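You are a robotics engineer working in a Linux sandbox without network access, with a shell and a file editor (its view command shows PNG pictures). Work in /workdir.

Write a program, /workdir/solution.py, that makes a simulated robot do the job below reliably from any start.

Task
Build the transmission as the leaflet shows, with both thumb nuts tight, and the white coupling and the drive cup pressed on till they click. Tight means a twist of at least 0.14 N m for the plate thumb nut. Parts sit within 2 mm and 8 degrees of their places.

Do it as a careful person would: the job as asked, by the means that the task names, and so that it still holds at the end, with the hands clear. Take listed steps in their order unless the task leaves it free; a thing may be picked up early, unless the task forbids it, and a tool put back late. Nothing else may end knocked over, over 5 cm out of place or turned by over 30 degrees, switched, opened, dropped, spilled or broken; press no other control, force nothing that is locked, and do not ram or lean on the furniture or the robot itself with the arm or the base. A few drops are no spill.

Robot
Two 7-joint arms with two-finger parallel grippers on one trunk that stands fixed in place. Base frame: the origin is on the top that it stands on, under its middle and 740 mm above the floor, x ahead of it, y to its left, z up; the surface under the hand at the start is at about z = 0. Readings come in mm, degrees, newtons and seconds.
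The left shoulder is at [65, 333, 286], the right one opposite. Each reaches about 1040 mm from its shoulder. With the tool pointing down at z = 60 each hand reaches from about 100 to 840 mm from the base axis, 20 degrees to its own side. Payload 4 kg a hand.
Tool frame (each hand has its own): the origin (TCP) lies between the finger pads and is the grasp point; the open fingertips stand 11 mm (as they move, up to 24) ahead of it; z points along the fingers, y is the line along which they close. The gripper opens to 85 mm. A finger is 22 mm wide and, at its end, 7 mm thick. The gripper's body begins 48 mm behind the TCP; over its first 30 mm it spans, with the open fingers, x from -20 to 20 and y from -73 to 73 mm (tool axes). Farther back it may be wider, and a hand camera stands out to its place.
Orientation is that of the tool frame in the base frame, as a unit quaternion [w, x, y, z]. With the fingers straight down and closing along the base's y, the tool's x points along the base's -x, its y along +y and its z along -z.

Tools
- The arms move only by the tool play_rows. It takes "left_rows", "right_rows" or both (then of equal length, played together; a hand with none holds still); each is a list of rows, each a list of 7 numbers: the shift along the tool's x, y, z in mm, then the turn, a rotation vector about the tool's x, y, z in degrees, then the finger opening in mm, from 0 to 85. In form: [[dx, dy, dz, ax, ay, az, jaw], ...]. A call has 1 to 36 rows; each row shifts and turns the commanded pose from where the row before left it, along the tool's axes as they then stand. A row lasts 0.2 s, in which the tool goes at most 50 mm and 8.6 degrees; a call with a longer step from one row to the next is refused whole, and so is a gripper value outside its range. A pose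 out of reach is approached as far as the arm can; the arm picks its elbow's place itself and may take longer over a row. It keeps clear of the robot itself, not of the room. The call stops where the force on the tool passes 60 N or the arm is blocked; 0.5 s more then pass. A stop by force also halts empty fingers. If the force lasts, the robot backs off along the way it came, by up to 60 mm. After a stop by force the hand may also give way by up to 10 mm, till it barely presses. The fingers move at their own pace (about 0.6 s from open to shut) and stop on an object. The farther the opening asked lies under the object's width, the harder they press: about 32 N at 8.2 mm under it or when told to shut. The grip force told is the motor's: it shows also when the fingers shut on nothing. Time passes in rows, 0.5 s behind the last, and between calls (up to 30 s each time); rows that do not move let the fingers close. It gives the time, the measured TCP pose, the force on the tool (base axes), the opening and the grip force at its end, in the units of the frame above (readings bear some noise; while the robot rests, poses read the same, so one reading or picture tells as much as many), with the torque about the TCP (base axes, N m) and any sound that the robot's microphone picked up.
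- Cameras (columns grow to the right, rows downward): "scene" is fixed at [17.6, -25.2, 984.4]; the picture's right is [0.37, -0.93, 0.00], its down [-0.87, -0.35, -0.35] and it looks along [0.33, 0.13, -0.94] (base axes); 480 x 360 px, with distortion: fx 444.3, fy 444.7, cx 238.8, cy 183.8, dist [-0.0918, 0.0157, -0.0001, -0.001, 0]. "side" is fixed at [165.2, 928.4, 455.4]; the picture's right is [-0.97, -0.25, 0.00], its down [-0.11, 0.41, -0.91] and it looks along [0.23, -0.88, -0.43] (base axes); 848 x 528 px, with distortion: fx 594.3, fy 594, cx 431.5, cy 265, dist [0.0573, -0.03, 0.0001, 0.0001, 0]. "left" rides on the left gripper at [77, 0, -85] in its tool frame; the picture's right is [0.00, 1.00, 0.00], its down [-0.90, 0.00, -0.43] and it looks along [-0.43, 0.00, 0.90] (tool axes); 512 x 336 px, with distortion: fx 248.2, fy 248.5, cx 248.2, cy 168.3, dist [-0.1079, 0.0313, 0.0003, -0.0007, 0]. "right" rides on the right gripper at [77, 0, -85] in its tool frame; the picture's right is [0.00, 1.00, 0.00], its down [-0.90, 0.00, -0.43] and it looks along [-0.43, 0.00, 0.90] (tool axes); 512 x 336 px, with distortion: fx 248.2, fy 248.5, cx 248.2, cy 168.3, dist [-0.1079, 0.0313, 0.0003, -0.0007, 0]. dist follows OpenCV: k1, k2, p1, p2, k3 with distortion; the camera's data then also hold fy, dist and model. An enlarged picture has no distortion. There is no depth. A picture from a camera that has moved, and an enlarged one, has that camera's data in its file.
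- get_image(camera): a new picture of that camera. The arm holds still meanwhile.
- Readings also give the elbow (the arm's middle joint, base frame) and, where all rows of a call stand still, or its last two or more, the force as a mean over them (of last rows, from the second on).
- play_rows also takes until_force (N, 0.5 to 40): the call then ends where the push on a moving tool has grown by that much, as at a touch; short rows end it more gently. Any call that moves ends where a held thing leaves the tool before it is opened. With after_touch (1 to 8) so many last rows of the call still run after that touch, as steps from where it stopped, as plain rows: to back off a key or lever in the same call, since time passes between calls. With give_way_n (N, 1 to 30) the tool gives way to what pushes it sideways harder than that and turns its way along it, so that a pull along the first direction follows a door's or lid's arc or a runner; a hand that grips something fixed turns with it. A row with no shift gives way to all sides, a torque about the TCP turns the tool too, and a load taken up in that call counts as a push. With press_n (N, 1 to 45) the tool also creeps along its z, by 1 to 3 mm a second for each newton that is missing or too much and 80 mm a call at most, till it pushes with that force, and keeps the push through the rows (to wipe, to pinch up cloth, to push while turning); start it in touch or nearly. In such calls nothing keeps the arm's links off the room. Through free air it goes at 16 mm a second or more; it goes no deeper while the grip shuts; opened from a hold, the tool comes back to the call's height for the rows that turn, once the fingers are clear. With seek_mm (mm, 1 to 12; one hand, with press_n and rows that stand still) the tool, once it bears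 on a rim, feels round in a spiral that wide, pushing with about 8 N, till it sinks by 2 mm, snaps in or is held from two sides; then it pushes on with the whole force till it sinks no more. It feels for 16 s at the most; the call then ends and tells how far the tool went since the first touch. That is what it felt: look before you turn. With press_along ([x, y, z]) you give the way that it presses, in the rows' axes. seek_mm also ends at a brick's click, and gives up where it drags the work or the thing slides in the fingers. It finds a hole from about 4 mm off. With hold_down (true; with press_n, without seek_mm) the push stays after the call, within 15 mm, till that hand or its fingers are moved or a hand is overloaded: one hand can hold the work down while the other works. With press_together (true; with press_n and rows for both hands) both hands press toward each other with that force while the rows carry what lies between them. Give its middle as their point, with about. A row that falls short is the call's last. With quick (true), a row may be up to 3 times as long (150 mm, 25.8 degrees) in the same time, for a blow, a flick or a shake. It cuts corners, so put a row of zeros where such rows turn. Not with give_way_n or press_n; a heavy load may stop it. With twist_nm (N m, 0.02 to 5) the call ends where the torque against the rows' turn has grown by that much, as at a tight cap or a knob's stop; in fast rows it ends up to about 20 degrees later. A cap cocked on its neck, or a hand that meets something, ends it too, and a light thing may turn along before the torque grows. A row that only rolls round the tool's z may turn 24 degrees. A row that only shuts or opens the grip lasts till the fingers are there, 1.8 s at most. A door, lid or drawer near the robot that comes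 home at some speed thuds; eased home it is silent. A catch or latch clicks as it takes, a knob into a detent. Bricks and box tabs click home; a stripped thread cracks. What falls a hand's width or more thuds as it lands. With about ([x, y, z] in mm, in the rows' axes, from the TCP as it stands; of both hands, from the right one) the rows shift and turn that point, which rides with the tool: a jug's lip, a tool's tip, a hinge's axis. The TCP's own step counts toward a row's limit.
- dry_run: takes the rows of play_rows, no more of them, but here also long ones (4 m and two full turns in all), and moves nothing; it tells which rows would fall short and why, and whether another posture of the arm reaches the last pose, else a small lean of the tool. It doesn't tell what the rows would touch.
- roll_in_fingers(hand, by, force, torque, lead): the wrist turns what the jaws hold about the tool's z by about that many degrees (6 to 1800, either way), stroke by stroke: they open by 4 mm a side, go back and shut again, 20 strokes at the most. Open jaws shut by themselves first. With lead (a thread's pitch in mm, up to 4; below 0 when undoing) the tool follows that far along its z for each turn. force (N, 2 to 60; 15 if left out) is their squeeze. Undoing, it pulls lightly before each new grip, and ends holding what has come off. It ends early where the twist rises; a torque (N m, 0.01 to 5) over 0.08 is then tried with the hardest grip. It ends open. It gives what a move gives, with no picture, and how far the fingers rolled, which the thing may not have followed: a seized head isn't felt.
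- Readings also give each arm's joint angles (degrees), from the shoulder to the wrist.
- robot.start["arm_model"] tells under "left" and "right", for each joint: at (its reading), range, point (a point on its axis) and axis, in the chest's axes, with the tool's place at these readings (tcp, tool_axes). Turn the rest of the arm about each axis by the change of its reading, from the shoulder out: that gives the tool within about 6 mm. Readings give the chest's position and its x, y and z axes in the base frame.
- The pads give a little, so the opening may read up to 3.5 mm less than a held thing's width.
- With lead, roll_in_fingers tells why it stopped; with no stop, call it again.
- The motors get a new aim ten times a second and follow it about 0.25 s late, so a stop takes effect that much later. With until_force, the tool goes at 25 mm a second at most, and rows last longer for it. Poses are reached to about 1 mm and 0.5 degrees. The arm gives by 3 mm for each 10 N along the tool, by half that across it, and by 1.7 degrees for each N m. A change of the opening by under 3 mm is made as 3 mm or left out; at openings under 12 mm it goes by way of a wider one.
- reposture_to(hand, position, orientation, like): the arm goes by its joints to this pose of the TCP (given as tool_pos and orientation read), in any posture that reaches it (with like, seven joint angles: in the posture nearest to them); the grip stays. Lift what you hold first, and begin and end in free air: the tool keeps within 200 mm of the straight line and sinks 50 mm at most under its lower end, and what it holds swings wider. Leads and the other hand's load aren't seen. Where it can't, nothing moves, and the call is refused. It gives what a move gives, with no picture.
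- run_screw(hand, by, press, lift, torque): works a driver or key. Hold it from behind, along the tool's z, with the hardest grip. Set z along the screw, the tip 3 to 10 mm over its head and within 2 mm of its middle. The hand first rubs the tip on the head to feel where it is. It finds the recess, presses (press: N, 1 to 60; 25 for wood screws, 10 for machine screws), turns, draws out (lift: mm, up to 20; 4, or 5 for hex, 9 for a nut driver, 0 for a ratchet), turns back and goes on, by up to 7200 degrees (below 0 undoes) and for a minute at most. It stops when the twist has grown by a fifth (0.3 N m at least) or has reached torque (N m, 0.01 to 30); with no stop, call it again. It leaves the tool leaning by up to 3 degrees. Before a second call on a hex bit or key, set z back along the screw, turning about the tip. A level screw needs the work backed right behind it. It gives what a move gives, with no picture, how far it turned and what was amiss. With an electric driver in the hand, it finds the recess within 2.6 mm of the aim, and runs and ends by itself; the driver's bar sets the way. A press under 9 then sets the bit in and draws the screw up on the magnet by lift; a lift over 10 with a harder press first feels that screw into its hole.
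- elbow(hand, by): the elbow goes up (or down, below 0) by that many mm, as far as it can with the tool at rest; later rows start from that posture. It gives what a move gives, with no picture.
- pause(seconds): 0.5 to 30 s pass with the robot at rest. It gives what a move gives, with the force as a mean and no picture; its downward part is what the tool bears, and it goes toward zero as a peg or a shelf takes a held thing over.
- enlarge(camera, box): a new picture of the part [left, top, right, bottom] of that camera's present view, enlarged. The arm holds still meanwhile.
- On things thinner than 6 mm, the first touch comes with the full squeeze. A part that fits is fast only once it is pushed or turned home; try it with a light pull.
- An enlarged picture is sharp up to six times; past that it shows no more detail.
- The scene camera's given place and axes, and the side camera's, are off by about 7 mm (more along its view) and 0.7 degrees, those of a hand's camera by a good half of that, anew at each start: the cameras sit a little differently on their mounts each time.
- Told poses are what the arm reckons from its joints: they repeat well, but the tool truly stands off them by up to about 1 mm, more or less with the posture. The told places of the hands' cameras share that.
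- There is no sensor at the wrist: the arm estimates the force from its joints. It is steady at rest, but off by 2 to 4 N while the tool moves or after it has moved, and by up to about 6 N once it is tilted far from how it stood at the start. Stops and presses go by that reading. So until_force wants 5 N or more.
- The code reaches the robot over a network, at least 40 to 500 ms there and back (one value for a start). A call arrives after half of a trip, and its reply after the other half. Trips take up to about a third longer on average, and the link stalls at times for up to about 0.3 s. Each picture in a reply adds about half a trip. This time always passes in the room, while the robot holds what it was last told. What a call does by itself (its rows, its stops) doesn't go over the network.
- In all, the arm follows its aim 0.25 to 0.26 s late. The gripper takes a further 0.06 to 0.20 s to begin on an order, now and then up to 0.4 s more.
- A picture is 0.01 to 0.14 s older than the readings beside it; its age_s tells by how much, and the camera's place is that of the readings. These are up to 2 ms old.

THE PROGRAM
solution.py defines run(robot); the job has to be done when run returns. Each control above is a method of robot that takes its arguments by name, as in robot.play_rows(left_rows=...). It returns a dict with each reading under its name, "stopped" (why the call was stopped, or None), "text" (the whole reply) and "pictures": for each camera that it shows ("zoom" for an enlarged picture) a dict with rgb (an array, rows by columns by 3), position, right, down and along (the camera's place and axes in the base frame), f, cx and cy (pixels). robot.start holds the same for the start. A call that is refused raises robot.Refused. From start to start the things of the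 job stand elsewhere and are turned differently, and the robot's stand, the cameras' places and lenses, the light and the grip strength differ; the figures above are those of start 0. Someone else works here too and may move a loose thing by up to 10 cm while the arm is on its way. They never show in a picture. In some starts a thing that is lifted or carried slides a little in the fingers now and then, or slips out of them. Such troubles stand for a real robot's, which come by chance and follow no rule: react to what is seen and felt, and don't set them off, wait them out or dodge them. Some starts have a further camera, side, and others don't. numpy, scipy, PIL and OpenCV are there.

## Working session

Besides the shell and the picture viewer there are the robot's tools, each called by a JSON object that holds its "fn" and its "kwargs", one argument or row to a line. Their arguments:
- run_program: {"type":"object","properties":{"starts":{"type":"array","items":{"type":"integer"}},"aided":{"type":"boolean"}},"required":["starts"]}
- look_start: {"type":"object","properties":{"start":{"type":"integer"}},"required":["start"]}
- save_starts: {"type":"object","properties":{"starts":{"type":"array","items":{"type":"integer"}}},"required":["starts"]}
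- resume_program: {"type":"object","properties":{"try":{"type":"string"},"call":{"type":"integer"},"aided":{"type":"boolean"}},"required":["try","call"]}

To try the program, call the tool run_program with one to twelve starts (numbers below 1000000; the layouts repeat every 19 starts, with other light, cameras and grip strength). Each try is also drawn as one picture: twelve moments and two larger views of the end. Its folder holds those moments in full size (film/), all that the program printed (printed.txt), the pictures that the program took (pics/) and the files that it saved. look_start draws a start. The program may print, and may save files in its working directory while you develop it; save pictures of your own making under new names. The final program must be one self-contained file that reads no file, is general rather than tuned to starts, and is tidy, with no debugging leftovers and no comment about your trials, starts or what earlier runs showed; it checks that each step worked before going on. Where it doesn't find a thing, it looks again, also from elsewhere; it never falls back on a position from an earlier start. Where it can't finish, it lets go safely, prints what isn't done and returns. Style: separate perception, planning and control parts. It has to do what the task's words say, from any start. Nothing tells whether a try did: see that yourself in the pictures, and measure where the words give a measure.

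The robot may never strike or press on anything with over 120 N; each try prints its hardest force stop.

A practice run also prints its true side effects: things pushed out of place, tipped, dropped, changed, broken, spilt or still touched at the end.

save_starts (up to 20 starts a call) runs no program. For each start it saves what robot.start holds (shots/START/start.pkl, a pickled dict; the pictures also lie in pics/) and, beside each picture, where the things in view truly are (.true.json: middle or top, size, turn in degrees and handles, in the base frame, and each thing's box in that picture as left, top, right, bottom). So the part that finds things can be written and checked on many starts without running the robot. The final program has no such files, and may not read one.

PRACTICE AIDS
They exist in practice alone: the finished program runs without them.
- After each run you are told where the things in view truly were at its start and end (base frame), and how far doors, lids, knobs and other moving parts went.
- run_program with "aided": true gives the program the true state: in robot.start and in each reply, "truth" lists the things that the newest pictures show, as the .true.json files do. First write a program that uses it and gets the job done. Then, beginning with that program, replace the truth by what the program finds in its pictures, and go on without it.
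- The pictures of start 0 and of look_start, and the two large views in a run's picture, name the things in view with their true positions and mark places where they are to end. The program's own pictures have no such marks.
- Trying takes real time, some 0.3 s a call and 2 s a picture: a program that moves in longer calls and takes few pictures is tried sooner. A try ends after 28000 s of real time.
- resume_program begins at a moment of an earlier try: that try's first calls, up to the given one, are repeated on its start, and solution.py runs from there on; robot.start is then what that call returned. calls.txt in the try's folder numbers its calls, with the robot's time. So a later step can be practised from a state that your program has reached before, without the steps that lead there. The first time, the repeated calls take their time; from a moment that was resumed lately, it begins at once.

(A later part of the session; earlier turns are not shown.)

```bash
cd /workdir; cat src/e_plan.py src/f_grasp.py
```

```text
# ======================================================================================
# Planning: reach
# ======================================================================================

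class Chain:
    """The kinematics of one arm."""

    def __init__(self, start, hand):
        model, chest = start["arm_model"][hand], np.array(start["chest position"], float)
        self.zero, self.limits = np.array(model["at"], float), np.array(model["range"], float)
        self.points, self.axes = np.array(model["point"]) + chest, unit(np.array(model["axis"], float))
        self.tool = frame(np.array(model["tool_axes"]).T, model["tcp"] + chest)
        self.crosses = [np.cross(np.eye(3), axis) for axis in self.axes]

    def forward(self, joints):
        """The tool's pose, and a point on and the direction of each joint's axis."""
        rotation, offset, points, axes = np.eye(3), np.zeros(3), [], []
        for angle, point, axis, cross in zip(np.radians(joints - self.zero), self.points, self.axes, self.crosses):
            points.append(rotation @ point + offset)
            axes.append(rotation @ axis)
            rotation = rotation @ (np.eye(3) + math.sin(angle) * cross + (1 - math.cos(angle)) * cross @ cross)
            offset = points[-1] - rotation @ point
        return frame(rotation, offset) @ self.tool, np.array(points), np.array(axes)

    def solve(self, pose, near=None):
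        """The joint angles for a tool pose with the elbow up, or None if the joints don't allow it."""
        wrist = pose[:3, 3] - WRIST_LENGTH * pose[:3, 2] - self.points[1]
        if not 230 < np.linalg.norm(wrist) < 735:
            return None
        if near is None:
            azimuth = math.degrees(math.atan2(wrist[1], wrist[0])) * self.axes[0][2]
            near = np.array([azimuth, 30, 0, 100, 0, 50, 0])
            near[6] = heading(inverse(self.forward(near)[0]) @ pose) * np.sign(self.axes[6] @ self.tool[:3, 2])
        joints = np.array(near, float)
        for _ in range(25):
            now, points, axes = self.forward(joints)
            error = np.r_[pose[:3, 3] - now[:3, 3],
                          300 * Rotation.from_matrix(pose[:3, :3] @ now[:3, :3].T).as_rotvec(),
                          -300 * math.radians(joints[2])]
            if abs(error).max() < 0.3:
                joints = (joints + 180) % 360 - 180
                return joints if self.margin(joints) > 0 else None
            slope = np.vstack([np.cross(axes, now[:3, 3] - points).T, 300 * axes.T, 300 * np.eye(7)[2]])
            step = np.linalg.solve(slope.T @ slope + 50 * np.eye(7), slope.T @ error)
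            joints += np.degrees(step / max(1, abs(step).max() / 0.5))
        return None

    def margin(self, joints):
        """How far the joints are from their ends, from a stretched elbow and from a straight wrist."""
        ends = np.minimum(joints - self.limits[:, 0], self.limits[:, 1] - joints) - (5, 5, 5, 2.5, 5, 4, 12)
        return min(ends.min(), joints[3] - 18, abs(joints[5]) - 9)


# ======================================================================================
# Planning: free room and routes
# ======================================================================================

PARKED = np.array([0.0, -10, 0, 68, 0, 62, 0])
TRAVEL_HEIGHT = 100.0  # of the lowest point of hand and load; the finished transmission is lower


def gap(points, solids, radii=0.0):
    """The least distance from points, or from balls round them, to solids."""
    least = 60.0
    low, high = points.min(0), points.max(0)
    for solid in solids:
        middle = solid.middle
        if np.linalg.norm(np.clip(middle, low, high) - middle) < solid.shape.size + np.max(radii) + least:
            least = min(least, (solid.distance(points) - radii).min())
    return least


def arm_solids(chain, joints):
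    """An arm at rest, as the other one has to keep clear of it."""
    tool, points, _ = chain.forward(joints)
    bones = ((points[1], points[3], 60), (points[3], points[5], 58), (points[5], tool[:3, 3], 80))
    return [post(radius, -50, np.linalg.norm(end - start) + 40, along(start, end)) for start, end, radius in bones]


class Room:
    """The free room of one arm, with one loose part or one slot's part left out."""

    def __init__(self, scene, hand, chain, other_arm, without=None):
        self.chain, self.column, self.failed = chain, COLUMNS[hand], scene.failed
        walls = [box((-900, -2000, -800), (2000, scene.right, 2000)), box((-900, scene.left, -800), (2000, 2000, 2000)),
                 box((scene.far + 20, -2000, -800), (2000, 2000, 2000))]
        self.hard = walls + other_arm + [solid for solid in scene.fixtures() if solid is not self.column]
        self.ground = scene.mats + [box((-900, -2000, -50), (2000, 2000, 0))]
        self.built = scene.assembly(without)
        self.things = [part for part in scene.loose if part is not without] + scene.clutter + scene.leads

    def link_gap(self, postures):
        """How far the arm's links stay from everything, over several postures."""
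        joints = np.array([self.chain.forward(posture) for posture in postures], dtype=object)
        tools, points = np.stack(joints[:, 0]), np.stack(joints[:, 1])
        flange = tools[:, :3, 3] - 190 * tools[:, :3, 2]
        upper = np.linspace(points[:, 1], points[:, 3], 9)[2:].reshape(-1, 3)
        lower = np.vstack([np.linspace(points[:, 3], points[:, 5], 8), np.linspace(points[:, 5], flange, 4)]).reshape(-1, 3)
        return min(gap(np.vstack([upper, lower]), self.hard + self.ground + self.built + self.things, 54),
                   gap(lower, [self.column], 50))

    def hand_cost(self, tool, opening, width):
        """A price for how near the hand comes to things on its way down and as it shuts; None if too near."""
        spread = apply(tool, hand_points(opening))
        closing = np.vstack([spread, apply(tool, hand_points(width))])
        if gap(closing, self.ground + self.built) < 0.8:
            return None
        swept = np.vstack([closing] + [spread + (0, 0, rise) for rise in (14, 35, 70)])
        things, hard = gap(swept, self.things), gap(swept, self.hard + [self.column])
        if things < 1.5 or hard < 8 or gap(swept, self.built) < 0.8:
            return None
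        repeats = sum((tool[:3, 1] @ other[:3, 1]) ** 8 for other in self.failed
                      if np.linalg.norm((tool - other)[:3, 3]) < 20)
        return max(0, 8 - things) / 2.5 + max(0, 30 - hard) / 8 + 3 * repeats

    def posture(self, tool, near=None):
        """The joint angles for a tool pose and a price for them, or None if the arm can't stand so."""
        joints = self.chain.solve(tool, near)
        if joints is None or (room := self.link_gap([joints])) < 5:
            return None
        return joints, max(0, 14 - self.chain.margin(joints)) / 5 + max(0, 30 - room) / 10

    def everything(self):
        return self.hard + [self.column] + self.ground + self.built + self.things

    def stand(self, tool, outline):
        """The joint angles for a tool pose in free air, or None."""
        found = self.posture(tool) if gap(apply(tool, outline), self.everything()) > 10 else None
        return found[0] if found else None

    def passable(self, start, end, outline):
        """Whether the straight way between two postures is free for the arm and the points of hand and load."""
        postures = np.linspace(start, end, math.ceil(abs(end - start).max() / 5) + 2)
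        tools = [self.chain.forward(posture)[0] for posture in postures]

        def hand_gap(chosen):
            return gap(np.vstack([apply(tool, outline) for tool in chosen]), self.everything())

        at_ends = min(hand_gap([tools[0], tools[-1]]), self.link_gap([start, end]))
        return min(hand_gap(tools), self.link_gap(postures)) > min(18, at_ends - 2)

    def route(self, start, end, outline):
        """The postures by which the arm gets from one to another."""
        if self.passable(start, end, outline):
            return [end]
        vias = [PARKED]
        for share, rise in itertools.product((0.5, 0, 1), (60, 150, 260)):
            between = start + share * (end - start)
            tool = shift(z=rise) @ self.chain.forward(between)[0]
            inward = (330, 0.55 * self.column.pose[1, 3], tool[2, 3]) - tool[:3, 3]
            for pull in (0, 0.5, 1):
                found = self.posture(shift(*(pull * inward)) @ tool, between)
                vias += [found[0]] if found and found[1] < 3 else []
        nodes = [start, *vias, end]
        free = cache(lambda a, b: self.passable(nodes[a], nodes[b], outline))
        ways = [(0, *via, len(nodes) - 1) for count in (1, 2)
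                for via in itertools.permutations(range(1, len(nodes) - 1), count)]
        for way in sorted(ways, key=lambda way: sum(20 + abs(nodes[a] - nodes[b])[:6].max() for a, b in zip(way, way[1:]))):
            if free(*way[:2]) and free(*way[-2:]) and free(*way[1:3]):
                return [nodes[k] for k in way[1:]]
        raise Trouble("there is no free way for the arm")


# ======================================================================================
# Planning: where to look from
# ======================================================================================

def camera_at(camera, position, tilt=0.0, yaw=180.0):
    """The tool's pose, fingers down, that puts its camera at a position."""
    facing = turn("z", yaw) @ turn("y", tilt) @ TOOL_DOWN
    return shift(*(position - (facing @ camera.mount)[:3, 3])) @ facing


def survey_poses(hand, camera):
    """Poses from which a hand's camera sees its half of the table."""
    side = np.sign(COLUMNS[hand].pose[1, 3])
    return [camera_at(camera, (x, side * y, 420), tilt)
            for x, y, tilt in ((460, 330, 13), (460, 110, 13), (300, 110, 0), (310, 330, 0))]


def search_poses(camera, place):
    """Poses from which a hand's camera sees the surroundings of a place, from several sides."""
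    return [camera_at(camera, apply(shift(*place[:2]) @ turn("z", yaw), (-85, 0, 320)), 0, yaw)
            for yaw in (180, 100, 260, 20, 140, 220, 60, 300)]


def calibration_poses(hand, base):
    """Poses that show the base from several sides and distances."""
    side = np.sign(COLUMNS[hand].pose[1, 3])
    return [shift(base[0, 3] + off, base[1, 3] + 0.7 * off, z) @ turn("z", 180 + side * yaw) @ TOOL_DOWN
            for yaw, off, z in ((-90, 0, 135), (0, 0, 200), (0, 30, 135), (0, -40, 135), (90, 0, 135), (170, 0, 135))]


def lookouts(room, camera, hover, outline, riders, hiders, points):
    """Two poses near a hover pose from which the camera shows points well, and from different sides."""
    middle, choices = points.mean(0), []
    upright = frame(Rotation.align_vectors([(0, 0, -1)], [hover[:3, 2]])[0].as_matrix() @ hover[:3, :3], hover[:3, 3])
    offsets = [(0, 0)] + [(reach * math.cos(a), reach * math.sin(a))
                          for reach in (45, 75, 110) for a in np.radians(range(0, 360, 30))]
    for (pose, worth), offset in itertools.product(((hover, 1), (shift(z=30) @ upright, 0.5)), offsets):
        tool = shift(*offset) @ pose
        shown = camera.would_show(points, tool, hiders + [Solid(rider.shape, tool @ rider.pose) for rider in riders])
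        choices.append((worth * shown ** 2 / (1 + math.hypot(*offset) / 200), tool))
    chosen = []
    for _ in range(2):
        def merit(choice):
            rays = [unit((tool @ camera.mount)[:3, 3] - middle) for tool in (choice[1], *chosen)]
            return choice[0] * min(angle_between(*rays), 22) if chosen else choice[0]

        free = (tool for _, tool in sorted(choices, key=merit, reverse=True) if room.stand(tool, outline) is not None)
        chosen += itertools.islice(free, 1)
    if len(chosen) < 2:
        raise Trouble("there is no place to look from")
    return chosen[::-1]


# ======================================================================================
# Planning: grips and transfers
# ======================================================================================

@dataclass(eq=False)
class Grip:
    tool: np.ndarray  # in the part's frame
    width: float
    tilt: float
    cost: float


@cache
def grips(kind):
    """The ways to hold a kind of part, the best first."""
    if kind is PLATE:
        return [Grip(TOOL_DOWN @ shift(z=-fingertip(56)), 56, 0, 0)]
    found = []
    tilts = (0, 5, -5, 10, -10, 15, -15, 22, -22, 30, 40, 50, 60, -40, 75, 90, -60, -90)
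    for (rank, (z0, z1, width)), tilt, share in itertools.product(enumerate(kind.zones), tilts, (1, 0.7, 1.5)):
        tip, axis = fingertip(width), grid([0], [0], np.arange(z0, z1, 0.25) + 0.125)
        low_side = -np.sign(tilt)
        exits = [(0, 0)] if abs(tilt) < 22 else [(5, 0), (9, 0)] if abs(tilt) < 45 else [(9, 0), (11, 3), (11, 6)]
        for across, behind in exits:
            lowest = z1 - min(share * kind.hold, z1 - z0)
            tool = shift(z=lowest) @ turn("y", tilt) @ TOOL_DOWN @ shift(-low_side * across, 0, behind - tip)
            local = apply(inverse(tool), axis)
            depth = np.minimum(PAD_HALF_WIDTH - abs(local[:, 0]), tip - local[:, 2])
            contact = 0.25 * (depth > 0).sum()
            clear = kind.shape.distance(apply(tool, hand_points(width + 3))).min() > 0
            if clear and contact > 0.6 * kind.hold and depth.max() > 2.5 and (share <= 1 or tilt):
                cost = abs(tilt) / (12 if tilt > 0 else 8) + 4 * max(0, 1 - contact / kind.hold) + 1.5 * rank
                found.append(Grip(tool, width, tilt, cost + max(0, 4 - depth.max()) / 2 + 0.2 * (share > 1)))
    return sorted(found, key=lambda grip: grip.cost)


@dataclass(eq=False)
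class Stance:
    """How the hand stands at a part's pose, and over it."""
    part: np.ndarray
    opening: float
    rise: float
    joints: np.ndarray
    cost: float


@dataclass(eq=False)
class Transfer:
    """Which hand takes which part, and how. Without a slot, the part is only stood upright for a better grip."""
    hand: str
    part: Part
    grip: Grip
    pick: Stance
    place: Stance
    slot: Slot
    cost: float


def spins(pose, kind):
    """The poses that a part can't be told from, as far as they offer a grip from above."""
    if kind is PLATE:
        return [pose]
    flipped = pose @ shift(z=kind.height) @ turn("x", 180)
    ends = [end for end in (pose, flipped) if lean(end) < 105] if kind.reversible else [pose]
    return [spun_like(end, turn("y", -90) if lean(end) > 10 else np.eye(4)) @ turn("z", angle)
            for end in ends for angle in range(0, 360, 15)]


def alike(part, model):
    """Of the poses that a part can't be told from, the one that is turned most like a model."""
    pose = part.pose
    if part.kind is PLATE:
        return pose
    if part.kind.reversible and pose[:3, 2] @ model[:3, 2] < 0:
        pose = pose @ shift(z=part.kind.height) @ turn("x", 180)
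    return spun_like(pose, model)


def centred(pose, grip):
    """A part's pose in the tool's frame, after the pads have pushed it into their middle."""
    planned = inverse(grip.tool)
    error = untwist(pose @ grip.tool)
    return twist(error * (1, 0, 1, 0, 1, 0)) @ planned


def best_stance(room, kind, poses, grip, openings, near, mouth=0.0):
    """The cheapest way to stand at one of a part's poses with a grip, or None."""
    best = None
    for pose in poses:
        tool = pose @ grip.tool
        if lean(tool) < 88 or (found := room.posture(tool)) is None:
            continue
        joints, cost = found
        cost += abs(joints[6] - near[6]) / 250 + (180 - lean(tool)) / 40
        if best and cost >= best.cost:
            continue
        costs = [(price + 0.7 * k, opening) for k, opening in enumerate(openings)
                 if (price := room.hand_cost(tool, opening, grip.width)) is not None]
        lowest = min(apply(tool, hand_points(openings[0]))[:, 2].min(), Solid(kind.shape, pose).corners()[:, 2].min())
        rise = max(TRAVEL_HEIGHT - lowest, mouth + 25 - pose[2, 3])
        if costs and (above := room.posture(shift(z=rise) @ tool, joints)):
            cost += min(costs)[0] + above[1] / 2
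            if best is None or cost < best.cost:
                best = Stance(pose, min(costs)[1], rise, above[0], cost)
    return best


def free_spots(scene, most=4):
    """Bare places on the table, far from other things and within easy reach."""
    places = grid(np.arange(140, 460, 20), np.arange(-300, 301, 20), [3])
    solids = scene.fixtures() + scene.assembly() + scene.mats + scene.loose + scene.clutter
    room = np.minimum(np.min([solid.distance(places) for solid in solids], 0), 55) - abs(places[:, 1]) / 50
    spots = []
    for k in np.argsort(-room):
        if room[k] > 20 and all(np.linalg.norm(places[k] - spot) > 60 for spot in spots):
            spots.append(places[k])
    return [shift(*spot[:2]) for spot in spots[:most]]


def plan_transfer(scene, slot, rooms, postures, busy):
    """The cheapest transfer of a loose part into a slot. rooms(hand, part) gives an arm's free room."""
    kind, seat = slot.kind, shift(z=slot.kind.drop) @ slot.pose(scene.base)
    parts = scene.at_hand(kind)
    if not parts:
        raise Trouble(f"no {kind.name} is in sight")

    def cheapest(choices, targets, goal):
        best = None
        for grip, hand in itertools.product(choices, postures):
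            least = grip.cost + 1.5 * (hand != busy)
            for turned, part in itertools.product(range(1 + (kind is PLATE)), parts):
                if best and least + 1.5 >= best.cost:
                    continue
                held = Grip(turn("z", 180 * turned) @ grip.tool, grip.width, grip.tilt, grip.cost)
                room, wide = rooms(hand, part), [min(grip.width + extra, FULL_OPENING) for extra in (16, 9)]
                pick = best_stance(room, kind, spins(part.pose, kind), held, wide, postures[hand])
                if pick is None or best and least + pick.cost >= best.cost:
                    continue
                place = best_stance(room, kind, targets, held, [grip.width + 8], pick.joints, slot.mouth)
                if place and (best is None or least + pick.cost + place.cost < best.cost):
                    best = Transfer(hand, part, held, pick, place, goal, least + pick.cost + place.cost)
        return best

    plan = cheapest([grip for grip in grips(kind) if abs(grip.tilt) <= kind.most_tilt], spins(seat, kind), slot)
    plan = plan or cheapest(grips(kind), [pose for spot in free_spots(scene) for pose in spins(spot, kind)[::2]], None)
    if plan is None:
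        raise Trouble(f"the {kind.name} is out of reach")
    return plan




@dataclass(eq=False)
class Visit:
    """Which hand goes to a slot's part, and how it meets it."""
    hand: str
    grip: Grip
    place: Stance
    slot: Slot


def plan_visit(scene, slot, rooms, postures, busy):
    """The cheapest way to stand straight over a slot's part: round a nut, with shut fingers
    on cup or coupling, and well clear of anything else."""
    kind, visits = slot.kind, []
    height = kind.height if kind in FASTENED else TRAVEL_HEIGHT - slot.z
    grip, opening = Grip(shift(z=height + fingertip(0)) @ TOOL_DOWN, 0, 0, 0), 0
    if kind is NUT:
        grip, opening = grips(NUT)[0], grips(NUT)[0].width + 8
    for hand, joints in postures.items():
        if place := best_stance(rooms(hand, slot), kind, spins(slot.pose(scene.base), kind), grip, [opening], joints):
            visits.append(Visit(hand, grip, place, slot))
    if not visits:
        raise Trouble(f"the {slot.name} is out of reach")
    return min(visits, key=lambda visit: visit.place.cost + 2.5 * (visit.hand != busy))
```

```bash
cd /workdir; cat src/g_arm.py
```

```text
# ======================================================================================
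# Control: one arm
# ======================================================================================

TOUCH = 6.0  # N; the least push that the arm tells from its own friction


class Link:
    """The calls to the robot, the newest readings and the sounds heard lately."""

    def __init__(self, robot):
        self.robot, self.readings, self.heard = robot, dict(robot.start), ""

    def call(self, control, **arguments):
        try:
            reply = getattr(self.robot, control)(**arguments)
        except self.robot.Refused as refusal:
            raise Trouble(f"{control} was refused: {refusal}") from None
        self.readings.update(reply)
        self.heard += str(reply.get("heard") or "")
        return reply


class Arm:
    """One arm. Its moves are reckoned from the commanded pose, about which friction scatters the true one."""

    def __init__(self, link, hand):
        self.link, self.hand = link, hand
        start = link.robot.start
        self.chain, self.camera = Chain(start, hand), Camera(start["pictures"][hand], self.told)
        self.aim, self.samples = self.pose, 1
        self.jaw = min(self.opening, FULL_OPENING)
        self.load = None  # the held part, with its pose in the tool's frame

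    def reading(self, name):
        return np.array(self.link.readings[f"{self.hand}_{name}"], float)

    @property
    def told(self):
        rotation = Rotation.from_quat(np.roll(self.reading("orientation"), -1))
        return frame(rotation.as_matrix(), self.reading("tool_pos"))

    @property
    def pose(self):
        return shift(*self.camera.bias) @ self.told

    @property
    def joints(self):
        return self.reading("joint angles")

    @property
    def opening(self):
        return float(self.reading("grip_width"))

    def riders(self, tool=np.eye(4)):
        """The fingers and the held part."""
        fingers = Solid(finger_shape(self.opening), tool)
        return [fingers, part_at(self.load.kind, tool @ self.load.pose)] if self.load else [fingers]

    def outline(self):
        """Points on the hand and the held part, in the tool's frame."""
        points = [hand_points(round(min(self.opening, FULL_OPENING)))[::4]]
        points += [apply(self.load.pose, self.load.shape.edges[::5, :3])] if self.load else []
        return np.vstack(points)

    def arrive(self, goal=None):
        """Averages the measured pose into the commanded one; without a goal, the two are taken to agree."""
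        if goal is None or np.linalg.norm((self.pose - goal)[:3, 3]) > 2:
            self.aim, self.samples = self.pose, 1
        else:
            self.samples = min(self.samples + 1, 5)
            self.aim = goal @ twist(untwist(inverse(goal) @ self.pose) / self.samples)

    def play(self, rows, **options):
        rows = [[float(value) for value in row] + [float(self.jaw)] for row in rows]
        return self.link.call("play_rows", **{f"{self.hand}_rows": rows}, **options)

    def move(self, goal, stride=40.0, **options):
        """Goes straight to a pose. Returns why the move was stopped, or None."""
        whole = untwist(inverse(self.aim) @ goal)
        count = max(1, math.ceil(max(np.linalg.norm(whole[:3]) / stride, np.linalg.norm(whole[3:]) / 8)))
        poses = [twist(whole * k / count) for k in range(count + 1)]
        rows = [untwist(inverse(a) @ b) for a, b in zip(poses, poses[1:])]
        stops = (self.play(rows[first:first + 36], **options)["stopped"] for first in range(0, count, 36))
        stopped = next(filter(None, stops), None)
        self.arrive(None if stopped else goal)
        return stopped

    def go(self, goal, stride=40.0):
        """Goes straight to a pose through free air."""
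        if stopped := self.move(goal, stride):
            raise Trouble(f"the {self.hand} arm was stopped: {stopped}")

    def rise(self, height, stride=25.0):
        self.go(shift(z=height) @ self.aim, stride)

    def clear(self):
        """Goes straight up till the hand and its load are over everything on the table."""
        height = TRAVEL_HEIGHT - apply(self.aim, self.outline())[:, 2].min()
        if height > 1:
            self.rise(height, 15)

    def feel(self, goal, stride=2.0):
        """Goes straight to a pose, or till it touches something. Returns whether it did."""
        return bool(self.move(goal, stride, until_force=TOUCH))

    def press(self, force, rows=np.zeros((3, 6)), **options):
        """Pushes straight down with a force through the rows."""
        reply = self.play(rows, press_n=force, press_along=(-self.pose[2, :3]).tolist(), **options)
        self.arrive()
        return reply

    def swing(self, goal, joints):
        """Goes to a pose by the joints."""
        quaternion = np.roll(Rotation.from_matrix(goal[:3, :3]).as_quat(), 1)
        reply = self.link.call("reposture_to", hand=self.hand, position=(goal[:3, 3] - self.camera.bias).tolist(),
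                               orientation=quaternion.tolist(), like=joints.tolist())
        self.samples = 1
        self.arrive(goal)
        if reply["stopped"]:
            raise Trouble(f"the {self.hand} arm was stopped: {reply['stopped']}")

    def roll(self, degrees, torque):
        """Screws what is between the fingers on. Returns whether it got tight."""
        reply = self.link.call("roll_in_fingers", hand=self.hand, by=degrees, force=15, torque=torque, lead=PITCH)
        self.arrive()
        if reply["stopped"] and "torque asked" not in reply["stopped"]:
            raise Trouble(f"the turning was stopped: {reply['stopped']}")
        return bool(reply["stopped"])

    def set_jaw(self, opening):
        self.jaw = min(max(opening, 0.0), FULL_OPENING)
        self.play([np.zeros(6)])

    def picture(self, box, see_load=False):
        reply = self.link.call("enlarge", camera=self.hand, box=[int(round(value)) for value in box])
        self.camera.learn(reply["pictures"]["zoom"], self.told)
        view = View(reply["pictures"]["zoom"], self.camera)
        view.blockers = self.riders(view.tool)[:1 if see_load else None]
        return view

    def look_at(self, points, see_load=False):
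        return self.picture(self.camera.box_around(points, self.pose), see_load)


# ======================================================================================
# Control: both arms, travel and looking round
# ======================================================================================

SURVEY_BOXES = ((80, 0, 256, 116), (240, 0, 416, 116), (80, 104, 256, 220), (240, 104, 416, 220))


class Crew:
    """Both arms, of which one works while the other is parked."""

    def __init__(self, robot, scene):
        self.link, self.scene = Link(robot), scene
        self.arms = {hand: Arm(self.link, hand) for hand in COLUMNS}
        self.busy = None

    def room(self, hand, without=None):
        other = next(arm for arm in self.arms.values() if arm.hand != hand)
        return Room(self.scene, hand, self.arms[hand].chain, arm_solids(other.chain, PARKED), without)

    def postures(self):
        return {hand: arm.joints if hand == self.busy else PARKED for hand, arm in self.arms.items()}

    def begin(self):
        """Lifts both hands high over the table and parks the right one."""
        for arm in self.arms.values():
            arm.rise(max(0, 330 - arm.aim[2, 3]))
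        self.swing(self.arms["right"], PARKED)
        self.busy = "left"

    def engage(self, hand):
        if self.busy != hand:
            self.park()
        self.busy = hand
        return self.arms[hand]

    def park(self):
        if self.busy:
            arm = self.arms[self.busy]
            self.travel(arm, arm.chain.forward(PARKED)[0], PARKED)
        self.busy = None

    def swing(self, arm, joints, goal=None, splits=2):
        """Goes straight in the joints' space, in two halves where the whole way is refused."""
        goal, start = arm.chain.forward(joints)[0] if goal is None else goal, arm.joints
        try:
            arm.swing(goal, joints)
        except Trouble:
            if not splits or abs(arm.joints - start).max() > 0.5:
                raise
            self.swing(arm, (start + joints) / 2, None, splits - 1)
            self.swing(arm, joints, goal, splits - 1)

    def travel(self, arm, goal, joints):
        *vias, _ = self.room(arm.hand).route(arm.joints, joints, arm.outline())
        for via in vias:
            self.swing(arm, via)
        if abs(joints - arm.joints).max() < 25:
            arm.go(goal, 30)
        else:
            self.swing(arm, joints, goal)

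    def visit(self, arm, poses):
        """Goes to each of the poses at which the arm can stand, and yields there."""
        for pose in poses:
            joints = self.room(arm.hand).stand(pose, arm.outline())
            if joints is not None:
                self.travel(arm, pose, joints)
                yield pose

    def survey(self, hand, poses):
        arm = self.engage(hand)
        arm.set_jaw(FULL_OPENING)
        return [arm.picture(box) for _ in self.visit(arm, poses) for box in SURVEY_BOXES]

    def sides(self, place):
        """The hand that can best look at a place from three sides, and its poses."""
        choices = {}
        for hand, arm in self.arms.items():
            room, poses = self.room(hand), search_poses(arm.camera, place)
            choices[hand] = [pose for pose in poses if room.stand(pose, hand_points(FULL_OPENING)) is not None][:3]
        return max(choices.items(), key=lambda choice: (len(choice[1]), choice[0] == self.busy))

    def survey_round(self, place):
        return self.survey(*self.sides(place))

    def close_up(self, points):
        hand, poses = self.sides(points.mean(0))
        arm = self.engage(hand)
        return [arm.look_at(points) for _ in self.visit(arm, poses)]

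    def look(self, arm, hover, points):
        """Two close views of points, from poses near a hover pose."""
        scene = self.scene
        hiders = [solid for solid in scene.fixtures() + scene.loose if solid.distance(points.mean(0)) > 5]
        poses = lookouts(self.room(arm.hand), arm.camera, hover, arm.outline(), arm.riders(), hiders, points)
        return [arm.look_at(points) for _ in self.visit(arm, poses)]
```

```bash
cd /workdir; cat src/h_job.py; cat dev/t_debug.py dev/mk.py dev/rp.py dev/ed.py
```

```text
# ======================================================================================
# Control: taking, fitting and fastening parts
# ======================================================================================

SNUG, TIGHT = 0.18, 0.26  # N m; the twist at which a nut is down, and that with which it is finished
PUSHES = (20, 30, 40)     # N; for cup and coupling


def surroundings(part, margin):
    """Points in and round a part."""
    low, high = part.shape.low - margin, part.shape.high + margin
    return apply(part.pose, grid(*(np.linspace(a, b, 4) for a, b in zip(low, high))))


class Errand:
    """What one hand does for one slot."""

    def __init__(self, crew, plan):
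        self.crew, self.scene, self.plan, self.slot = crew, crew.scene, plan, plan.slot
        self.arm = crew.engage(plan.hand)

    def hover(self, stance):
        return shift(z=stance.rise) @ stance.part @ self.plan.grip.tool

    def look_at_base(self, points):
        """Measures the base anew, in two views of points. Returns the views."""
        views = self.crew.look(self.arm, self.hover(self.plan.place), points)
        base = find_base_again(views, self.scene, [self.scene.base], self.slot)
        if base is None:
            self.scene.doubt = self.scene.base[:3, 3]
            raise Trouble("the base is no longer where it was")
        self.scene.base = base.pose
        return views

    def inspect(self):
        """Makes sure that the slot's part is in it. Returns how far over its seat it is."""
        scene, slot, kind = self.scene, self.slot, self.slot.kind
        reach = 95 if kind is PLATE else 42
        views = self.look_at_base(apply(slot.pose(scene.base), grid(span(reach, reach), (-32, 0, 32), (0, kind.height))))
        found = find_in_slot(slot, views, scene)
        limits = (1.8, slot.mouth - slot.z, 12) if kind in FASTENED else (1.8, 1.8, 6)
        aside, over, tilt = misfit(found, slot.pose(scene.base))
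        if found.score > 0.3 and np.less((aside, over, tilt), limits).all():
            return over
        slot.filled = False
        if found.score > SURE:
            scene.loose.append(found)
        else:
            scene.doubt = found.middle
        raise Trouble(f"the {kind.name} is not in its place")

    def carry_out(self):
        self.inspect()
        self.slot.done = True


class Handling(Errand):
    """One transfer, from the look at the loose part to the check of it in its slot."""

    def carry_out(self):
        self.kind = self.plan.part.kind
        try:
            self.take(self.approach())
            if self.slot:
                self.fit()
            else:
                self.set_down(self.plan.place)
        except Trouble:
            self.withdraw()
            raise
        if self.slot and self.kind not in FASTENED:
            super().carry_out()

    def holding(self):
        return -4 < self.arm.opening - self.plan.grip.width < 2.5

    def forget(self, why):
        """Takes the part out of the scene, so that it is sought again."""
        self.scene.loose.remove(self.plan.part)
        self.scene.doubt = self.plan.part.middle
        return Trouble(why)

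    def approach(self):
        """Measures the loose part and brings the open fingers just over it. Returns its pose."""
        arm, plan, scene, part = self.arm, self.plan, self.scene, self.plan.part
        arm.set_jaw(plan.pick.opening)
        views = self.crew.look(arm, self.hover(plan.pick), surroundings(part, 8))
        found = find_again(part, views, scene)
        if found is None:
            scene.mistaken.append(part)
            raise self.forget(f"the {self.kind.name} is no longer where it was")
        pose, expected = alike(found, plan.pick.part), part.middle
        if angle_between(pose[:3, 2], plan.pick.part[:3, 2]) > 8 or np.linalg.norm(found.middle - expected) > 7:
            part.pose = found.pose
            raise Trouble(f"the {self.kind.name} lies otherwise than it seemed")
        tool = pose @ plan.grip.tool
        self.crew.travel(arm, shift(z=plan.pick.rise) @ tool, plan.pick.joints)
        clearance = surroundings(found, 0)[:, 2].max() + 6 - apply(tool, arm.outline())[:, 2].min()
        arm.go(shift(z=clearance) @ tool, 25)
        last, hiders = arm.look_at(surroundings(found, 4)), neighbours(part, scene)
        found = settled(found, views + [last], scene, hiders)
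        if not still_there(found, views, last, hiders):
            raise self.forget(f"the {self.kind.name} has been moved")
        return alike(found, pose)

    def take(self, pose):
        arm, plan = self.arm, self.plan
        tool = pose @ plan.grip.tool
        if arm.feel(tool, 4):
            arm.rise(1.5)
        if arm.pose[2, 3] < tool[2, 3] + 0.6 * self.kind.hold:
            arm.set_jaw(plan.grip.width - 9)
        if not self.holding():
            self.scene.failed.append(tool)
            arm.set_jaw(plan.pick.opening)
            raise self.forget(f"the fingers did not get hold of the {self.kind.name}")
        self.scene.loose.remove(plan.part)
        plan.pick.part, arm.load = pose, part_at(self.kind, centred(inverse(arm.pose) @ pose, plan.grip))
        arm.rise(12, 4)
        arm.rise(plan.pick.rise - 12, 15)
        self.check_load()

    def check_load(self):
        """Measures how the part sits in the fingers now."""
        arm = self.arm
        view = arm.look_at(surroundings(arm.riders(arm.pose)[1], 4), see_load=True)
        if not self.holding():
            raise Trouble(f"the {self.kind.name} has slipped out of the fingers")
        found = find_in_hand(self.kind, view.tool @ arm.load.pose, view.tool, [view])
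        if found.score > LIKELY:
            arm.load = part_at(self.kind, inverse(view.tool) @ found.pose)

    def tool_for(self, pose, height):
        """The tool's pose with the held part at a height over a pose."""
        return shift(z=height) @ pose @ inverse(self.arm.load.pose)

    def over(self, seat):
        """How far the held part's foot is over a seat."""
        return (self.arm.pose @ self.arm.load.pose - seat)[2, 3]

    def let_go(self, opening):
        self.arm.set_jaw(opening)
        self.arm.load = None
        self.arm.clear()

    def fit(self):
        arm, plan, scene, slot = self.arm, self.plan, self.scene, self.slot
        views = self.look_at_base(apply(scene.base, grid(span(80, 20), span(28, 14), (LOWER_TOP, slot.mouth))))
        seat, depth = spun_like(find_seat(slot, views, scene), plan.place.part), slot.mouth - slot.z
        self.crew.travel(arm, self.tool_for(seat, plan.place.rise), plan.place.joints)
        for _ in range(3):
            arm.go(self.tool_for(seat, depth + 18), 15)
            close = arm.look_at(apply(slot.pose(scene.base), grid((-30, 30), (-28, 28), [depth])))
            self.check_load()
            seat = spun_like(find_seat(slot, views + [close], scene), seat)
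            arm.go(self.tool_for(seat, depth + 6), 6)
            if self.insert(seat):
                slot.filled = True
                return self.let_go(plan.place.opening)
            arm.rise(depth + 10 - self.over(seat), 6)
        scene.failed.append(self.tool_for(seat, 0))
        raise Trouble(f"the {self.kind.name} does not go in")

    def insert(self, seat):
        """Lowers the held part into its seat, and feels for the way where it catches. Returns whether it is in."""
        arm = self.arm
        arm.feel(self.tool_for(seat, -4))
        if self.holding() and self.over(seat) > (3.5 if self.kind is BEARING else 4.4):
            if self.kind in GEARS and self.over(seat) > self.slot.mouth - self.slot.z + 1.5:
                steps = [arm.load.pose @ turn("z", a) @ inverse(arm.load.pose) for a in [2] * 5 + [-2] * 10 + [2] * 5]
                arm.press(6, [untwist(step) for step in steps])
            else:
                arm.press(8, seek_mm=3)
        if not self.holding():
            raise Trouble(f"the {self.kind.name} has slipped out of the fingers")
        return self.over(seat) < 5.5

    def set_down(self, stance):
        arm = self.arm
        self.crew.travel(arm, self.tool_for(stance.part, stance.rise), stance.joints)
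        self.check_load()
        arm.go(self.tool_for(stance.part, 18), 15)
        arm.feel(self.tool_for(stance.part, -3))
        self.scene.loose.append(part_at(self.kind, stance.part))
        self.let_go(stance.opening)

    def withdraw(self):
        """Puts back what the hand still holds, or notes where it has dropped it."""
        arm = self.arm
        for _ in range(3):
            arm.set_jaw(arm.jaw)
            if arm.load and not self.holding():
                self.scene.doubt, arm.load = arm.riders(arm.pose)[1].middle, None
            with contextlib.suppress(Trouble):
                arm.clear()
                if arm.load:
                    self.set_down(self.plan.pick)
                return
        if arm.load:
            raise GiveUp(f"the {self.kind.name} can't be put down")


class Fastening(Errand):
    """Tightens a nut that sits on its stud, or presses cup or coupling home."""

    def carry_out(self):
        arm, plan, slot = self.arm, self.plan, self.slot
        arm.set_jaw(plan.place.opening)
        over = self.inspect()
        tool = shift(z=over) @ spun_like(slot.pose(self.scene.base), plan.place.part) @ plan.grip.tool
        self.crew.travel(arm, shift(z=plan.place.rise) @ tool, plan.place.joints)
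        try:
            arm.go(shift(z=14) @ tool, 15)
            fast = self.tighten(tool) if slot.kind is NUT else self.press_home(tool)
        finally:
            arm.set_jaw(plan.place.opening)
            arm.clear()
        over = self.inspect()
        if not (over < 1.8 and fast or over < 0.9 and slot.kind is not NUT):
            raise Trouble(f"the {slot.kind.name} is not fast yet")
        slot.done = True

    def tighten(self, tool):
        if self.arm.feel(tool, 3):
            raise Trouble("the fingers met something beside the nut")
        snug = any(self.arm.roll(1080, SNUG) for _ in range(4))
        if snug:
            self.arm.roll(40, TIGHT)
        return snug

    def press_home(self, tool):
        self.arm.feel(shift(z=-4) @ tool)
        for force in PUSHES:
            self.arm.press(force)
            if "snap" in self.crew.link.heard:
                return True
        return False


# ======================================================================================
# The job
# ======================================================================================

ATTEMPTS = 14  # for each slot


class Job:
    def __init__(self, robot):
        self.scene = Scene()
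        self.crew = Crew(robot, self.scene)

    def survey(self):
        crew = self.crew
        hands = sorted(crew.arms, key=lambda hand: hand != crew.busy)
        return [view for hand in hands for view in crew.survey(hand, survey_poses(hand, crew.arms[hand].camera))]

    def explore(self):
        """Looks the table over, and corrects the hands' cameras on the base."""
        crew, scene = self.crew, self.scene
        crew.begin()
        views = self.survey()
        for arm in crew.arms.values():
            arm.camera.wood = wood_tint([view for view in views if view.camera is arm.camera])
        read_room(scene, views)
        base = find_plate(BASE, views, scene, scene.fixtures())
        if base is None:
            raise GiveUp("the base is not in sight")
        scene.base = base.pose
        for hand in reversed(crew.arms):
            arm = crew.engage(hand)
            face = apply(scene.base, grid((-90, 90), (-30, 30), [LOWER_TOP]))
            close = [arm.look_at(face) for _ in crew.visit(arm, calibration_poses(hand, scene.base))]
            scene.base = calibrate(arm.camera, close, scene.base, scene.fixtures())
        read_room(scene, views)
        look_over(scene, views)

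    def sweeps(self):
        """Ever wider looks: round the doubtful place, at the assembly, over the table, and at all of it closely."""
        crew, scene = self.crew, self.scene
        doubt, base = scene.doubt, scene.base[:3, 3]
        if doubt is not None:
            yield crew.survey_round(doubt)
            if np.linalg.norm((doubt - base)[:2]) > 60:
                yield crew.survey_round(base)
        yield self.survey()
        for place in grid((480, 280, 100), np.arange(scene.right + 110, scene.left, 220)):
            yield crew.survey_round(place)

    def examine(self, kind):
        """Takes a close look at the parts of a kind that the wide views left unsure."""
        scene = self.scene
        for part in [part for part in scene.loose if part.kind is kind and part.unsure]:
            part.unsure = False
            if views := self.crew.close_up(surroundings(part, 14)):
                found = find_again(part, views, scene)
                scene.loose.remove(part)
                (scene.loose if found else scene.mistaken).append(found or part)

    def search(self, kind):
        """Looks till every part of a kind is accounted for."""
        scene = self.scene
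        for views in filter(None, self.sweeps()):
            if len(close := views_of(scene.base[:3, 3], views)) > 1:
                if base := find_base_again(close, scene, [scene.base]) or find_moved_base(views, scene):
                    scene.base = base.pose
            look_over(scene, views, anyhow=True)
            self.examine(kind)
            scene.claim()
            if not scene.missing(kind):
                break
        scene.doubt = None

    def step(self, slot):
        """Does the next thing that a slot needs."""
        crew, scene = self.crew, self.scene
        self.examine(slot.kind)
        if scene.doubt is not None or not (slot.filled or scene.at_hand(slot.kind)):
            self.search(slot.kind)
        plan = (plan_visit if slot.filled else plan_transfer)(scene, slot, crew.room, crew.postures(), crew.busy)
        errand = Handling if not slot.filled else Fastening if slot.kind in FASTENED else Errand
        errand(crew, plan).carry_out()

    def complete(self, slot):
        self.crew.link.heard = ""
        for _ in range(ATTEMPTS):
            if slot.done:
                return
            try:
                self.step(slot)
            except Trouble as trouble:
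                print(f"{slot.name}: {trouble}")
        if not slot.done:
            raise GiveUp(f"the {slot.name} can't be fitted")

    def build(self):
        for slot in self.scene.slots:
            self.complete(slot)

    def finish(self):
        """Takes the hands clear and tells what isn't done."""
        with contextlib.suppress(Trouble):
            self.crew.park()
        left = [slot.name for slot in self.scene.slots if not slot.done]
        print("Not done: " + ", ".join(left) if left else "The transmission is built.")


def run(robot):
    job = Job(robot)
    try:
        job.explore()
        job.build()
    except (Trouble, GiveUp) as reason:
        print(f"Giving up: {reason}")
    job.finish()

# ---- development harness ----
import pickle, time, sys, os, base64, zlib
np.set_printoptions(precision=2, suppress=True, linewidth=200)
DBG = dict(n=0, calls=0, link=None, log=[])
def _t(): return DBG['link'].readings.get('t', 0) if DBG['link'] else 0
def say(*a): print(f'[{DBG["calls"]} t{_t():.0f}]', *a, flush=True)
def _p(T): return f'{T[:3,3]} lean {lean(T):.1f} hd {heading(T):.1f}'
_call = Link.call
def call(self, control, **a):
    DBG['link'] = self; DBG['calls'] += 1
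    try: r = _call(self, control, **a)
    except Trouble as e:
        say('REFUSED', e); raise
    h = a.get('hand') or a.get('camera') or ('left' if 'left_rows' in a else 'right')
    if r.get('heard') or (r.get('stopped') and 'until_force' not in a) or control == 'roll_in_fingers': say('  ..', control, r.get('fingers rolled', ''), r.get('heard') or '', str(r.get('stopped'))[:90])
    if control != 'enlarge':
        o = {k: v for k, v in a.items() if k not in ('left_rows', 'right_rows', 'hand', 'like', 'orientation', 'position', 'press_along')}
        rows = a.get(h + '_rows')
        extra = {k: v for k, v in r.items() if not k.startswith(('left', 'right', 'chest')) and k not in ('t', 'text', 'pictures', 'truth', 'arm_model') and v is not None}
        DBG['log'].append(f"{DBG['calls']} t{_t():.1f} {control} {h} {np.sum(rows,0)[:6] if rows else ''} {rows[0][6] if rows else ''} {o} -> {np.array(r[h+'_tool_pos'])} F{np.array(r[h+'_ft_force'])} M{np.array(r[h+'_ft_torque'])} w{r[h+'_grip_width']} {extra}")
    return r
Link.call = call
def _tr(name, p):
    T = DBG['link'].readings.get('truth') or []
    c = [t for t in T if 'centre' in t and np.linalg.norm(np.array(t['centre']) - p) < 12]
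    return ' '.join(f"truth[{t['name']} d{p - np.array(t['centre'])} tilt{t.get('tilt')}]" for t in c)
def _keep(v): return dict(mount=v.camera.mount, jpg=cv2.imencode('.png', v.rgb)[1], f=v.focal, centre=v.centre, told=v.told, corr=v.camera.correction, wood=v.camera.wood, blockers=v.blockers)
def _save(tag, views, items, args=None):
    DBG['n'] += 1; ims = []
    for v in views[:4]:
        im = v.rgb.copy()
        for sh, pose, col, hid in items:
            if pose is None: continue
            p, _, _ = v.outline(sh, pose, hid)
            for x, y in v.project(p): im[int(round(y)), int(round(x))] = col
        ims.append(cv2.resize(im, (512, 336)))
    cv2.imwrite(f'd{DBG["n"]:03d}_{tag}.jpg', np.hstack(ims)[..., ::-1], [cv2.IMWRITE_JPEG_QUALITY, 92])
    if args is not None: pickle.dump(dict(views=[_keep(v) for v in views], args=args), open(f'd{DBG["n"]:03d}_{tag}.pkl', 'wb'))
    return f'd{DBG["n"]:03d}'
def _plain(o):
    if isinstance(o, Part): return ('part', o.kind.name, o.pose, o.score)
    if isinstance(o, Solid): return ('solid', o.shape.boxes, o.shape.cylinders, o.pose)
    if isinstance(o, Scene): return ('scene', {k: _plain(v) for k, v in o.__dict__.items()})
    if isinstance(o, Slot): return ('slot', o.name, {k: v for k, v in o.__dict__.items() if k not in ('kind', 'host')})
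    if isinstance(o, Kind): return ('kind', o.name)
    if isinstance(o, View): return ('view', _keep(o))
    if isinstance(o, list): return [_plain(x) for x in o]
    return o
def _unplain(o):
    K = {k.name: k for k in (*ROUND_KINDS, PLATE, BASE)}
    if isinstance(o, list): return [_unplain(x) for x in o]
    if not (isinstance(o, tuple) and isinstance(o[0], str)): return o
    if o[0] == 'part': return part_at(K[o[1]], o[2], o[3])
    if o[0] == 'solid': return Solid(Shape(boxes=o[1], cylinders=o[2]), o[3])
    if o[0] == 'scene': return Scene(**{k: _unplain(v) for k, v in o[1].items()})
    if o[0] == 'slot':
        s = [s for s in leaflet_steps() if s.name == o[1]][0]
        for k in o[2]:
            if k not in ('x', 'z', 'mouth'): setattr(s, k, o[2][k])
        return s
    if o[0] == 'kind': return K[o[1]]
    return o
_keep0 = _keep
def _keep(v): d = _keep0(v); d['blockers'] = _plain(list(d['blockers'])); return d
_seat = find_seat
G, M = (0, 255, 0), (255, 0, 255)
def wrap(name):
    def deco(after):
        f = globals()[name]
        def g(*a, **k):
            t0 = time.process_time(); before = _plain([x for x in a if not (isinstance(x, list) and x and isinstance(x[0], View)) and not callable(x) and not isinstance(x, Camera)])
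            r = f(*a, **k); after(r, before, f'{time.process_time()-t0:.1f}s', *a); return r
        globals()[name] = g
    return deco
@wrap('find_again')
def _(r, b, dt, part, views, scene):
    say('  again', part.kind.name, _save('again', views, [(part.shape, r and r.pose, G, ())], b), dt, r and f'{_p(r.pose)} moved {r.middle - part.middle} s{r.score:.2f} {_tr(0, r.middle)}')
@wrap('find_base_again')
def _(r, b, dt, views, scene, *more):
    say('  base', _save('base', views, [(BASE.shape, r and r.pose, G, ())], b), dt, r and f'{_p(r.pose)} moved {(r.pose - scene.base)[:3,3]} s{r.score:.2f}')
@wrap('find_seat')
def _(r, b, dt, slot, views, scene):
    if len(views) > 2: say('  seat', _save('seat', views[-1:], [(BASE.shape, r @ inverse(slot.pose(np.eye(4))), G, ())], b), 'vs base', (r - slot.pose(scene.base))[:3, 3], 'alone', (_seat(slot, views[-1:], scene) - r)[:3, 3])
@wrap('find_in_hand')
def _(r, b, dt, kind, expected, tool, views, *more):
    d = inverse(tool) @ r.pose; e = inverse(tool) @ expected
    say('  hand', _save('hand', views, [(kind.shape, expected, M, ()), (kind.shape, r.pose, G, ())], b), dt, 'foot', d[:3, 3], 'change', (d - e)[:3, 3], untwist(d @ inverse(e))[3:], f's{r.score:.2f}')
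@wrap('find_in_slot')
def _(r, b, dt, slot, views, scene):
    say('  slot', _save('slot', views, [(slot.kind.shape, r.pose, G, ())], b), dt, slot.kind.name, 'misfit', np.array(misfit(r, slot.pose(scene.base))), f's{r.score:.2f} {_tr(0, r.middle)}')
@wrap('plan_transfer')
def _(r, b, dt, scene, slot, *more):
    say('PLAN', slot.name, dt, r.hand, 'from', r.part.middle, f'lean {lean(r.part.pose):.0f} tilt {r.grip.tilt} w {r.grip.width} open {r.pick.opening} cost {r.cost:.1f}', '' if r.slot else 'RELAY')
@wrap('calibrate')
def _(r, b, dt, camera, views, *more):
    say('  cal', _save('cal', views, [(BASE.shape, r, G, ())]), len(views), _p(r), untwist(camera.correction), 'mount', camera.mount[:3,3], 'bias', camera.bias)
@wrap('still_there')
def _(r, b, dt, part, views, last, hiders):
    say('  there', r, f'{part.pose[:3,3]} {agreement(part.shape, part.pose, [last], hiders):.2f}/{agreement(part.shape, part.pose, views, hiders):.2f}', _save('there', [last], [(part.shape, part.pose, G, ())], b))
@wrap('plan_visit')
def _(r, b, dt, scene, slot, *more):
    say('VISIT', slot.name, dt, r.hand)
@wrap('look_over')
def _(r, b, dt, scene, views, *more):
    DBG['n'] += 1
    old = [x[2][:3, 3] for x in b[0][1]['loose']]
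    new = [p for p in scene.loose if all(np.linalg.norm(p.pose[:3, 3] - o) > 4 for o in old)]
    say('  over', f'd{DBG["n"]:03d}', dt, len(views), 'views; missing', [k.name for k in (*ROUND_KINDS, PLATE) if scene.missing(k)], 'new', ' '.join(f"{p.kind.name} {p.middle.round()} L{lean(p.pose):.0f} s{p.score:.2f} {'T' if _tr(0, p.middle) else ''};" for p in new))
    pickle.dump(dict(views=[_keep(v) for v in views], args=b), open(f'd{DBG["n"]:03d}_over.pkl', 'wb'))
_over = Handling.over
def over(self, seat):
    r = _over(self, seat)
    if DBG.get('lastover') != DBG['calls']: say('  touch', self.kind.name, f'over {r:.1f}', (self.arm.pose @ self.arm.load.pose - seat)[:2, 3], 'F', self.arm.reading('ft_force'))
    DBG['lastover'] = DBG['calls']
    return r
Handling.over = over
_step = Job.step
def step(self, slot):
    c = self.crew
    st = dict(scene=_plain(self.scene), busy=c.busy, calls=DBG['calls'], start={k: v for k, v in DBG['start'].items() if k in ('arm_model', 'chest position')},
              arms={h: dict(corr=a.camera.correction, wood=a.camera.wood, pairs=a.camera.pairs, lens={k: v for k, v in a.camera.lens.items() if k != 'rgb'}, jaw=a.jaw) for h, a in c.arms.items()})
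    pickle.dump(st, open(f'state{DBG["calls"]:04d}.pkl', 'wb'))
    try: return _step(self, slot)
    except Trouble as e:
        DBG.setdefault('troubles', []).append(f'{DBG["calls"]}:{slot.name}:{str(e)[:70]}'); raise
Job.step = step
_run = run
def run(robot):
    try:
        DBG['start'] = robot.start
        if STATE:
            st = pickle.loads(zlib.decompress(base64.b64decode(STATE))); DBG['calls'] = st['calls']
            robot.start.update(st['start'])
            robot.start['pictures'] = {h: dict(a['lens'], rgb=np.zeros((336, 512, 3), np.uint8)) for h, a in st['arms'].items()}
            job = Job(robot); job.scene.__dict__.update(_unplain(st['scene']).__dict__); job.crew.busy = st['busy']; DBG['link'] = job.crew.link
            for h, a in job.crew.arms.items():
                d = st['arms'][h]; a.camera.correction, a.camera.wood, a.camera.pairs, a.jaw = d['corr'], d['wood'], d['pairs'][:-1], d['jaw']
                T, C = d['pairs'][-1]; a.camera.learn(dict(right=C[:3,0], down=C[:3,1], along=C[:3,2], position=C[:3,3]), T); a.arrive()
            try: job.build()
            except (Trouble, GiveUp) as e: print('Giving up', e)
            job.finish()
        else: _run(robot)
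    finally:
        print(' ' * 2500); print('TROUBLES', len(DBG.get('troubles', [])), DBG.get('troubles', [])[:8], f'cpu {time.process_time():.0f}')
        open('log.txt', 'w').write('\n'.join(DBG['log']) + '\n')
import sys, glob, zlib, base64
src='\n\n'.join(open(f).read().strip('\n')+'\n' for f in sorted(glob.glob('/workdir/src/*.py')))
if len(sys.argv)>1 and sys.argv[1]=='final': open('/workdir/solution.py','w').write(src); sys.exit()
st=''; extra=''
for a in sys.argv[1:]:
    if a.endswith('.pkl'): st=base64.b64encode(zlib.compress(open(a,'rb').read())).decode()
    elif a.endswith('.py'): extra+=open(a).read()
open('/workdir/solution.py','w').write(src+f'\nSTATE={st!r}\n'+open('/workdir/dev/t_debug.py').read()+extra)
# replay helpers: load debug pkls
import sys, pickle, glob, os, time
sys.path.insert(0,'/tmp')
_src=''.join(open(f).read() for f in sorted(glob.glob('/workdir/src/*.py')))
_dbg=open('/workdir/dev/t_debug.py').read()
_dbg=_dbg[_dbg.index('def _plain'):_dbg.index('_keep0 =')]
open('/tmp/sol_all.py','w').write(_src+_dbg.replace('_plain','plain').replace('_unplain','unplain'))
from sol_all import *
import sol_all
np.set_printoptions(precision=2,suppress=True,linewidth=180)
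class Cam:
    def __init__(s,d): s.correction,s.wood,s.mount=d['corr'],d['wood'],d['mount']
def view(d):
    t=d['told']; v=View(dict(rgb=cv2.imdecode(d['jpg'],1),f=d['f'],cx=d['centre'][0],cy=d['centre'][1],right=t[:3,0],down=t[:3,1],along=t[:3,2],position=t[:3,3]),Cam(d),unplain(d['blockers']))
    return v
def load(pat):
    f=sorted(glob.glob(pat if pat.endswith(('pkl','pk')) else '/workdir/runs/'+pat+'*.pkl'))[-1]
    o=pickle.load(open(f,'rb')); args=unplain(o['args'])
    args=[view(a[1]) if isinstance(a,tuple) and a[0]=='view' else a for a in args]
    return [view(d) for d in o['views']], args
def draw(v,items,hid=()):
    im=v.rgb.copy()
    for sh,pose,col in items:
        for x,y in v.project(v.outline(sh,pose,hid)[0]): im[int(round(y)),int(round(x))]=col
    return cv2.resize(im,(512,336))
def montage(ims,cols=3,name='/tmp/a.png'):
    ims=list(ims)
    while len(ims)%cols: ims.append(np.zeros_like(ims[0]))
    cv2.imwrite(name,np.vstack([np.hstack(ims[k:k+cols]) for k in range(0,len(ims),cols)])[...,::-1])
def pp(p): return None if p is None else f'{p.kind.name} {p.middle.round(1)} L{lean(p.pose):.0f} s{p.score:.2f}'
A,B,C,D,E,F,G,H=['/workdir/src/'+n for n in ('a_head.py','b_kit.py','c_see.py','d_scene.py','e_plan.py','f_grasp.py','g_arm.py','h_job.py')]
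T='/workdir/dev/t_debug.py'
def sub(f, old, new, count=1):
    s=open(f).read()
    assert old in s, (f, old)
    open(f,'w').write(s.replace(old,new,count))
def between(f, start, end, new):
    s=open(f).read(); a=s.index(start); b=s.index(end,a+1) if end else len(s)
    open(f,'w').write(s[:a]+new+s[b:])
```

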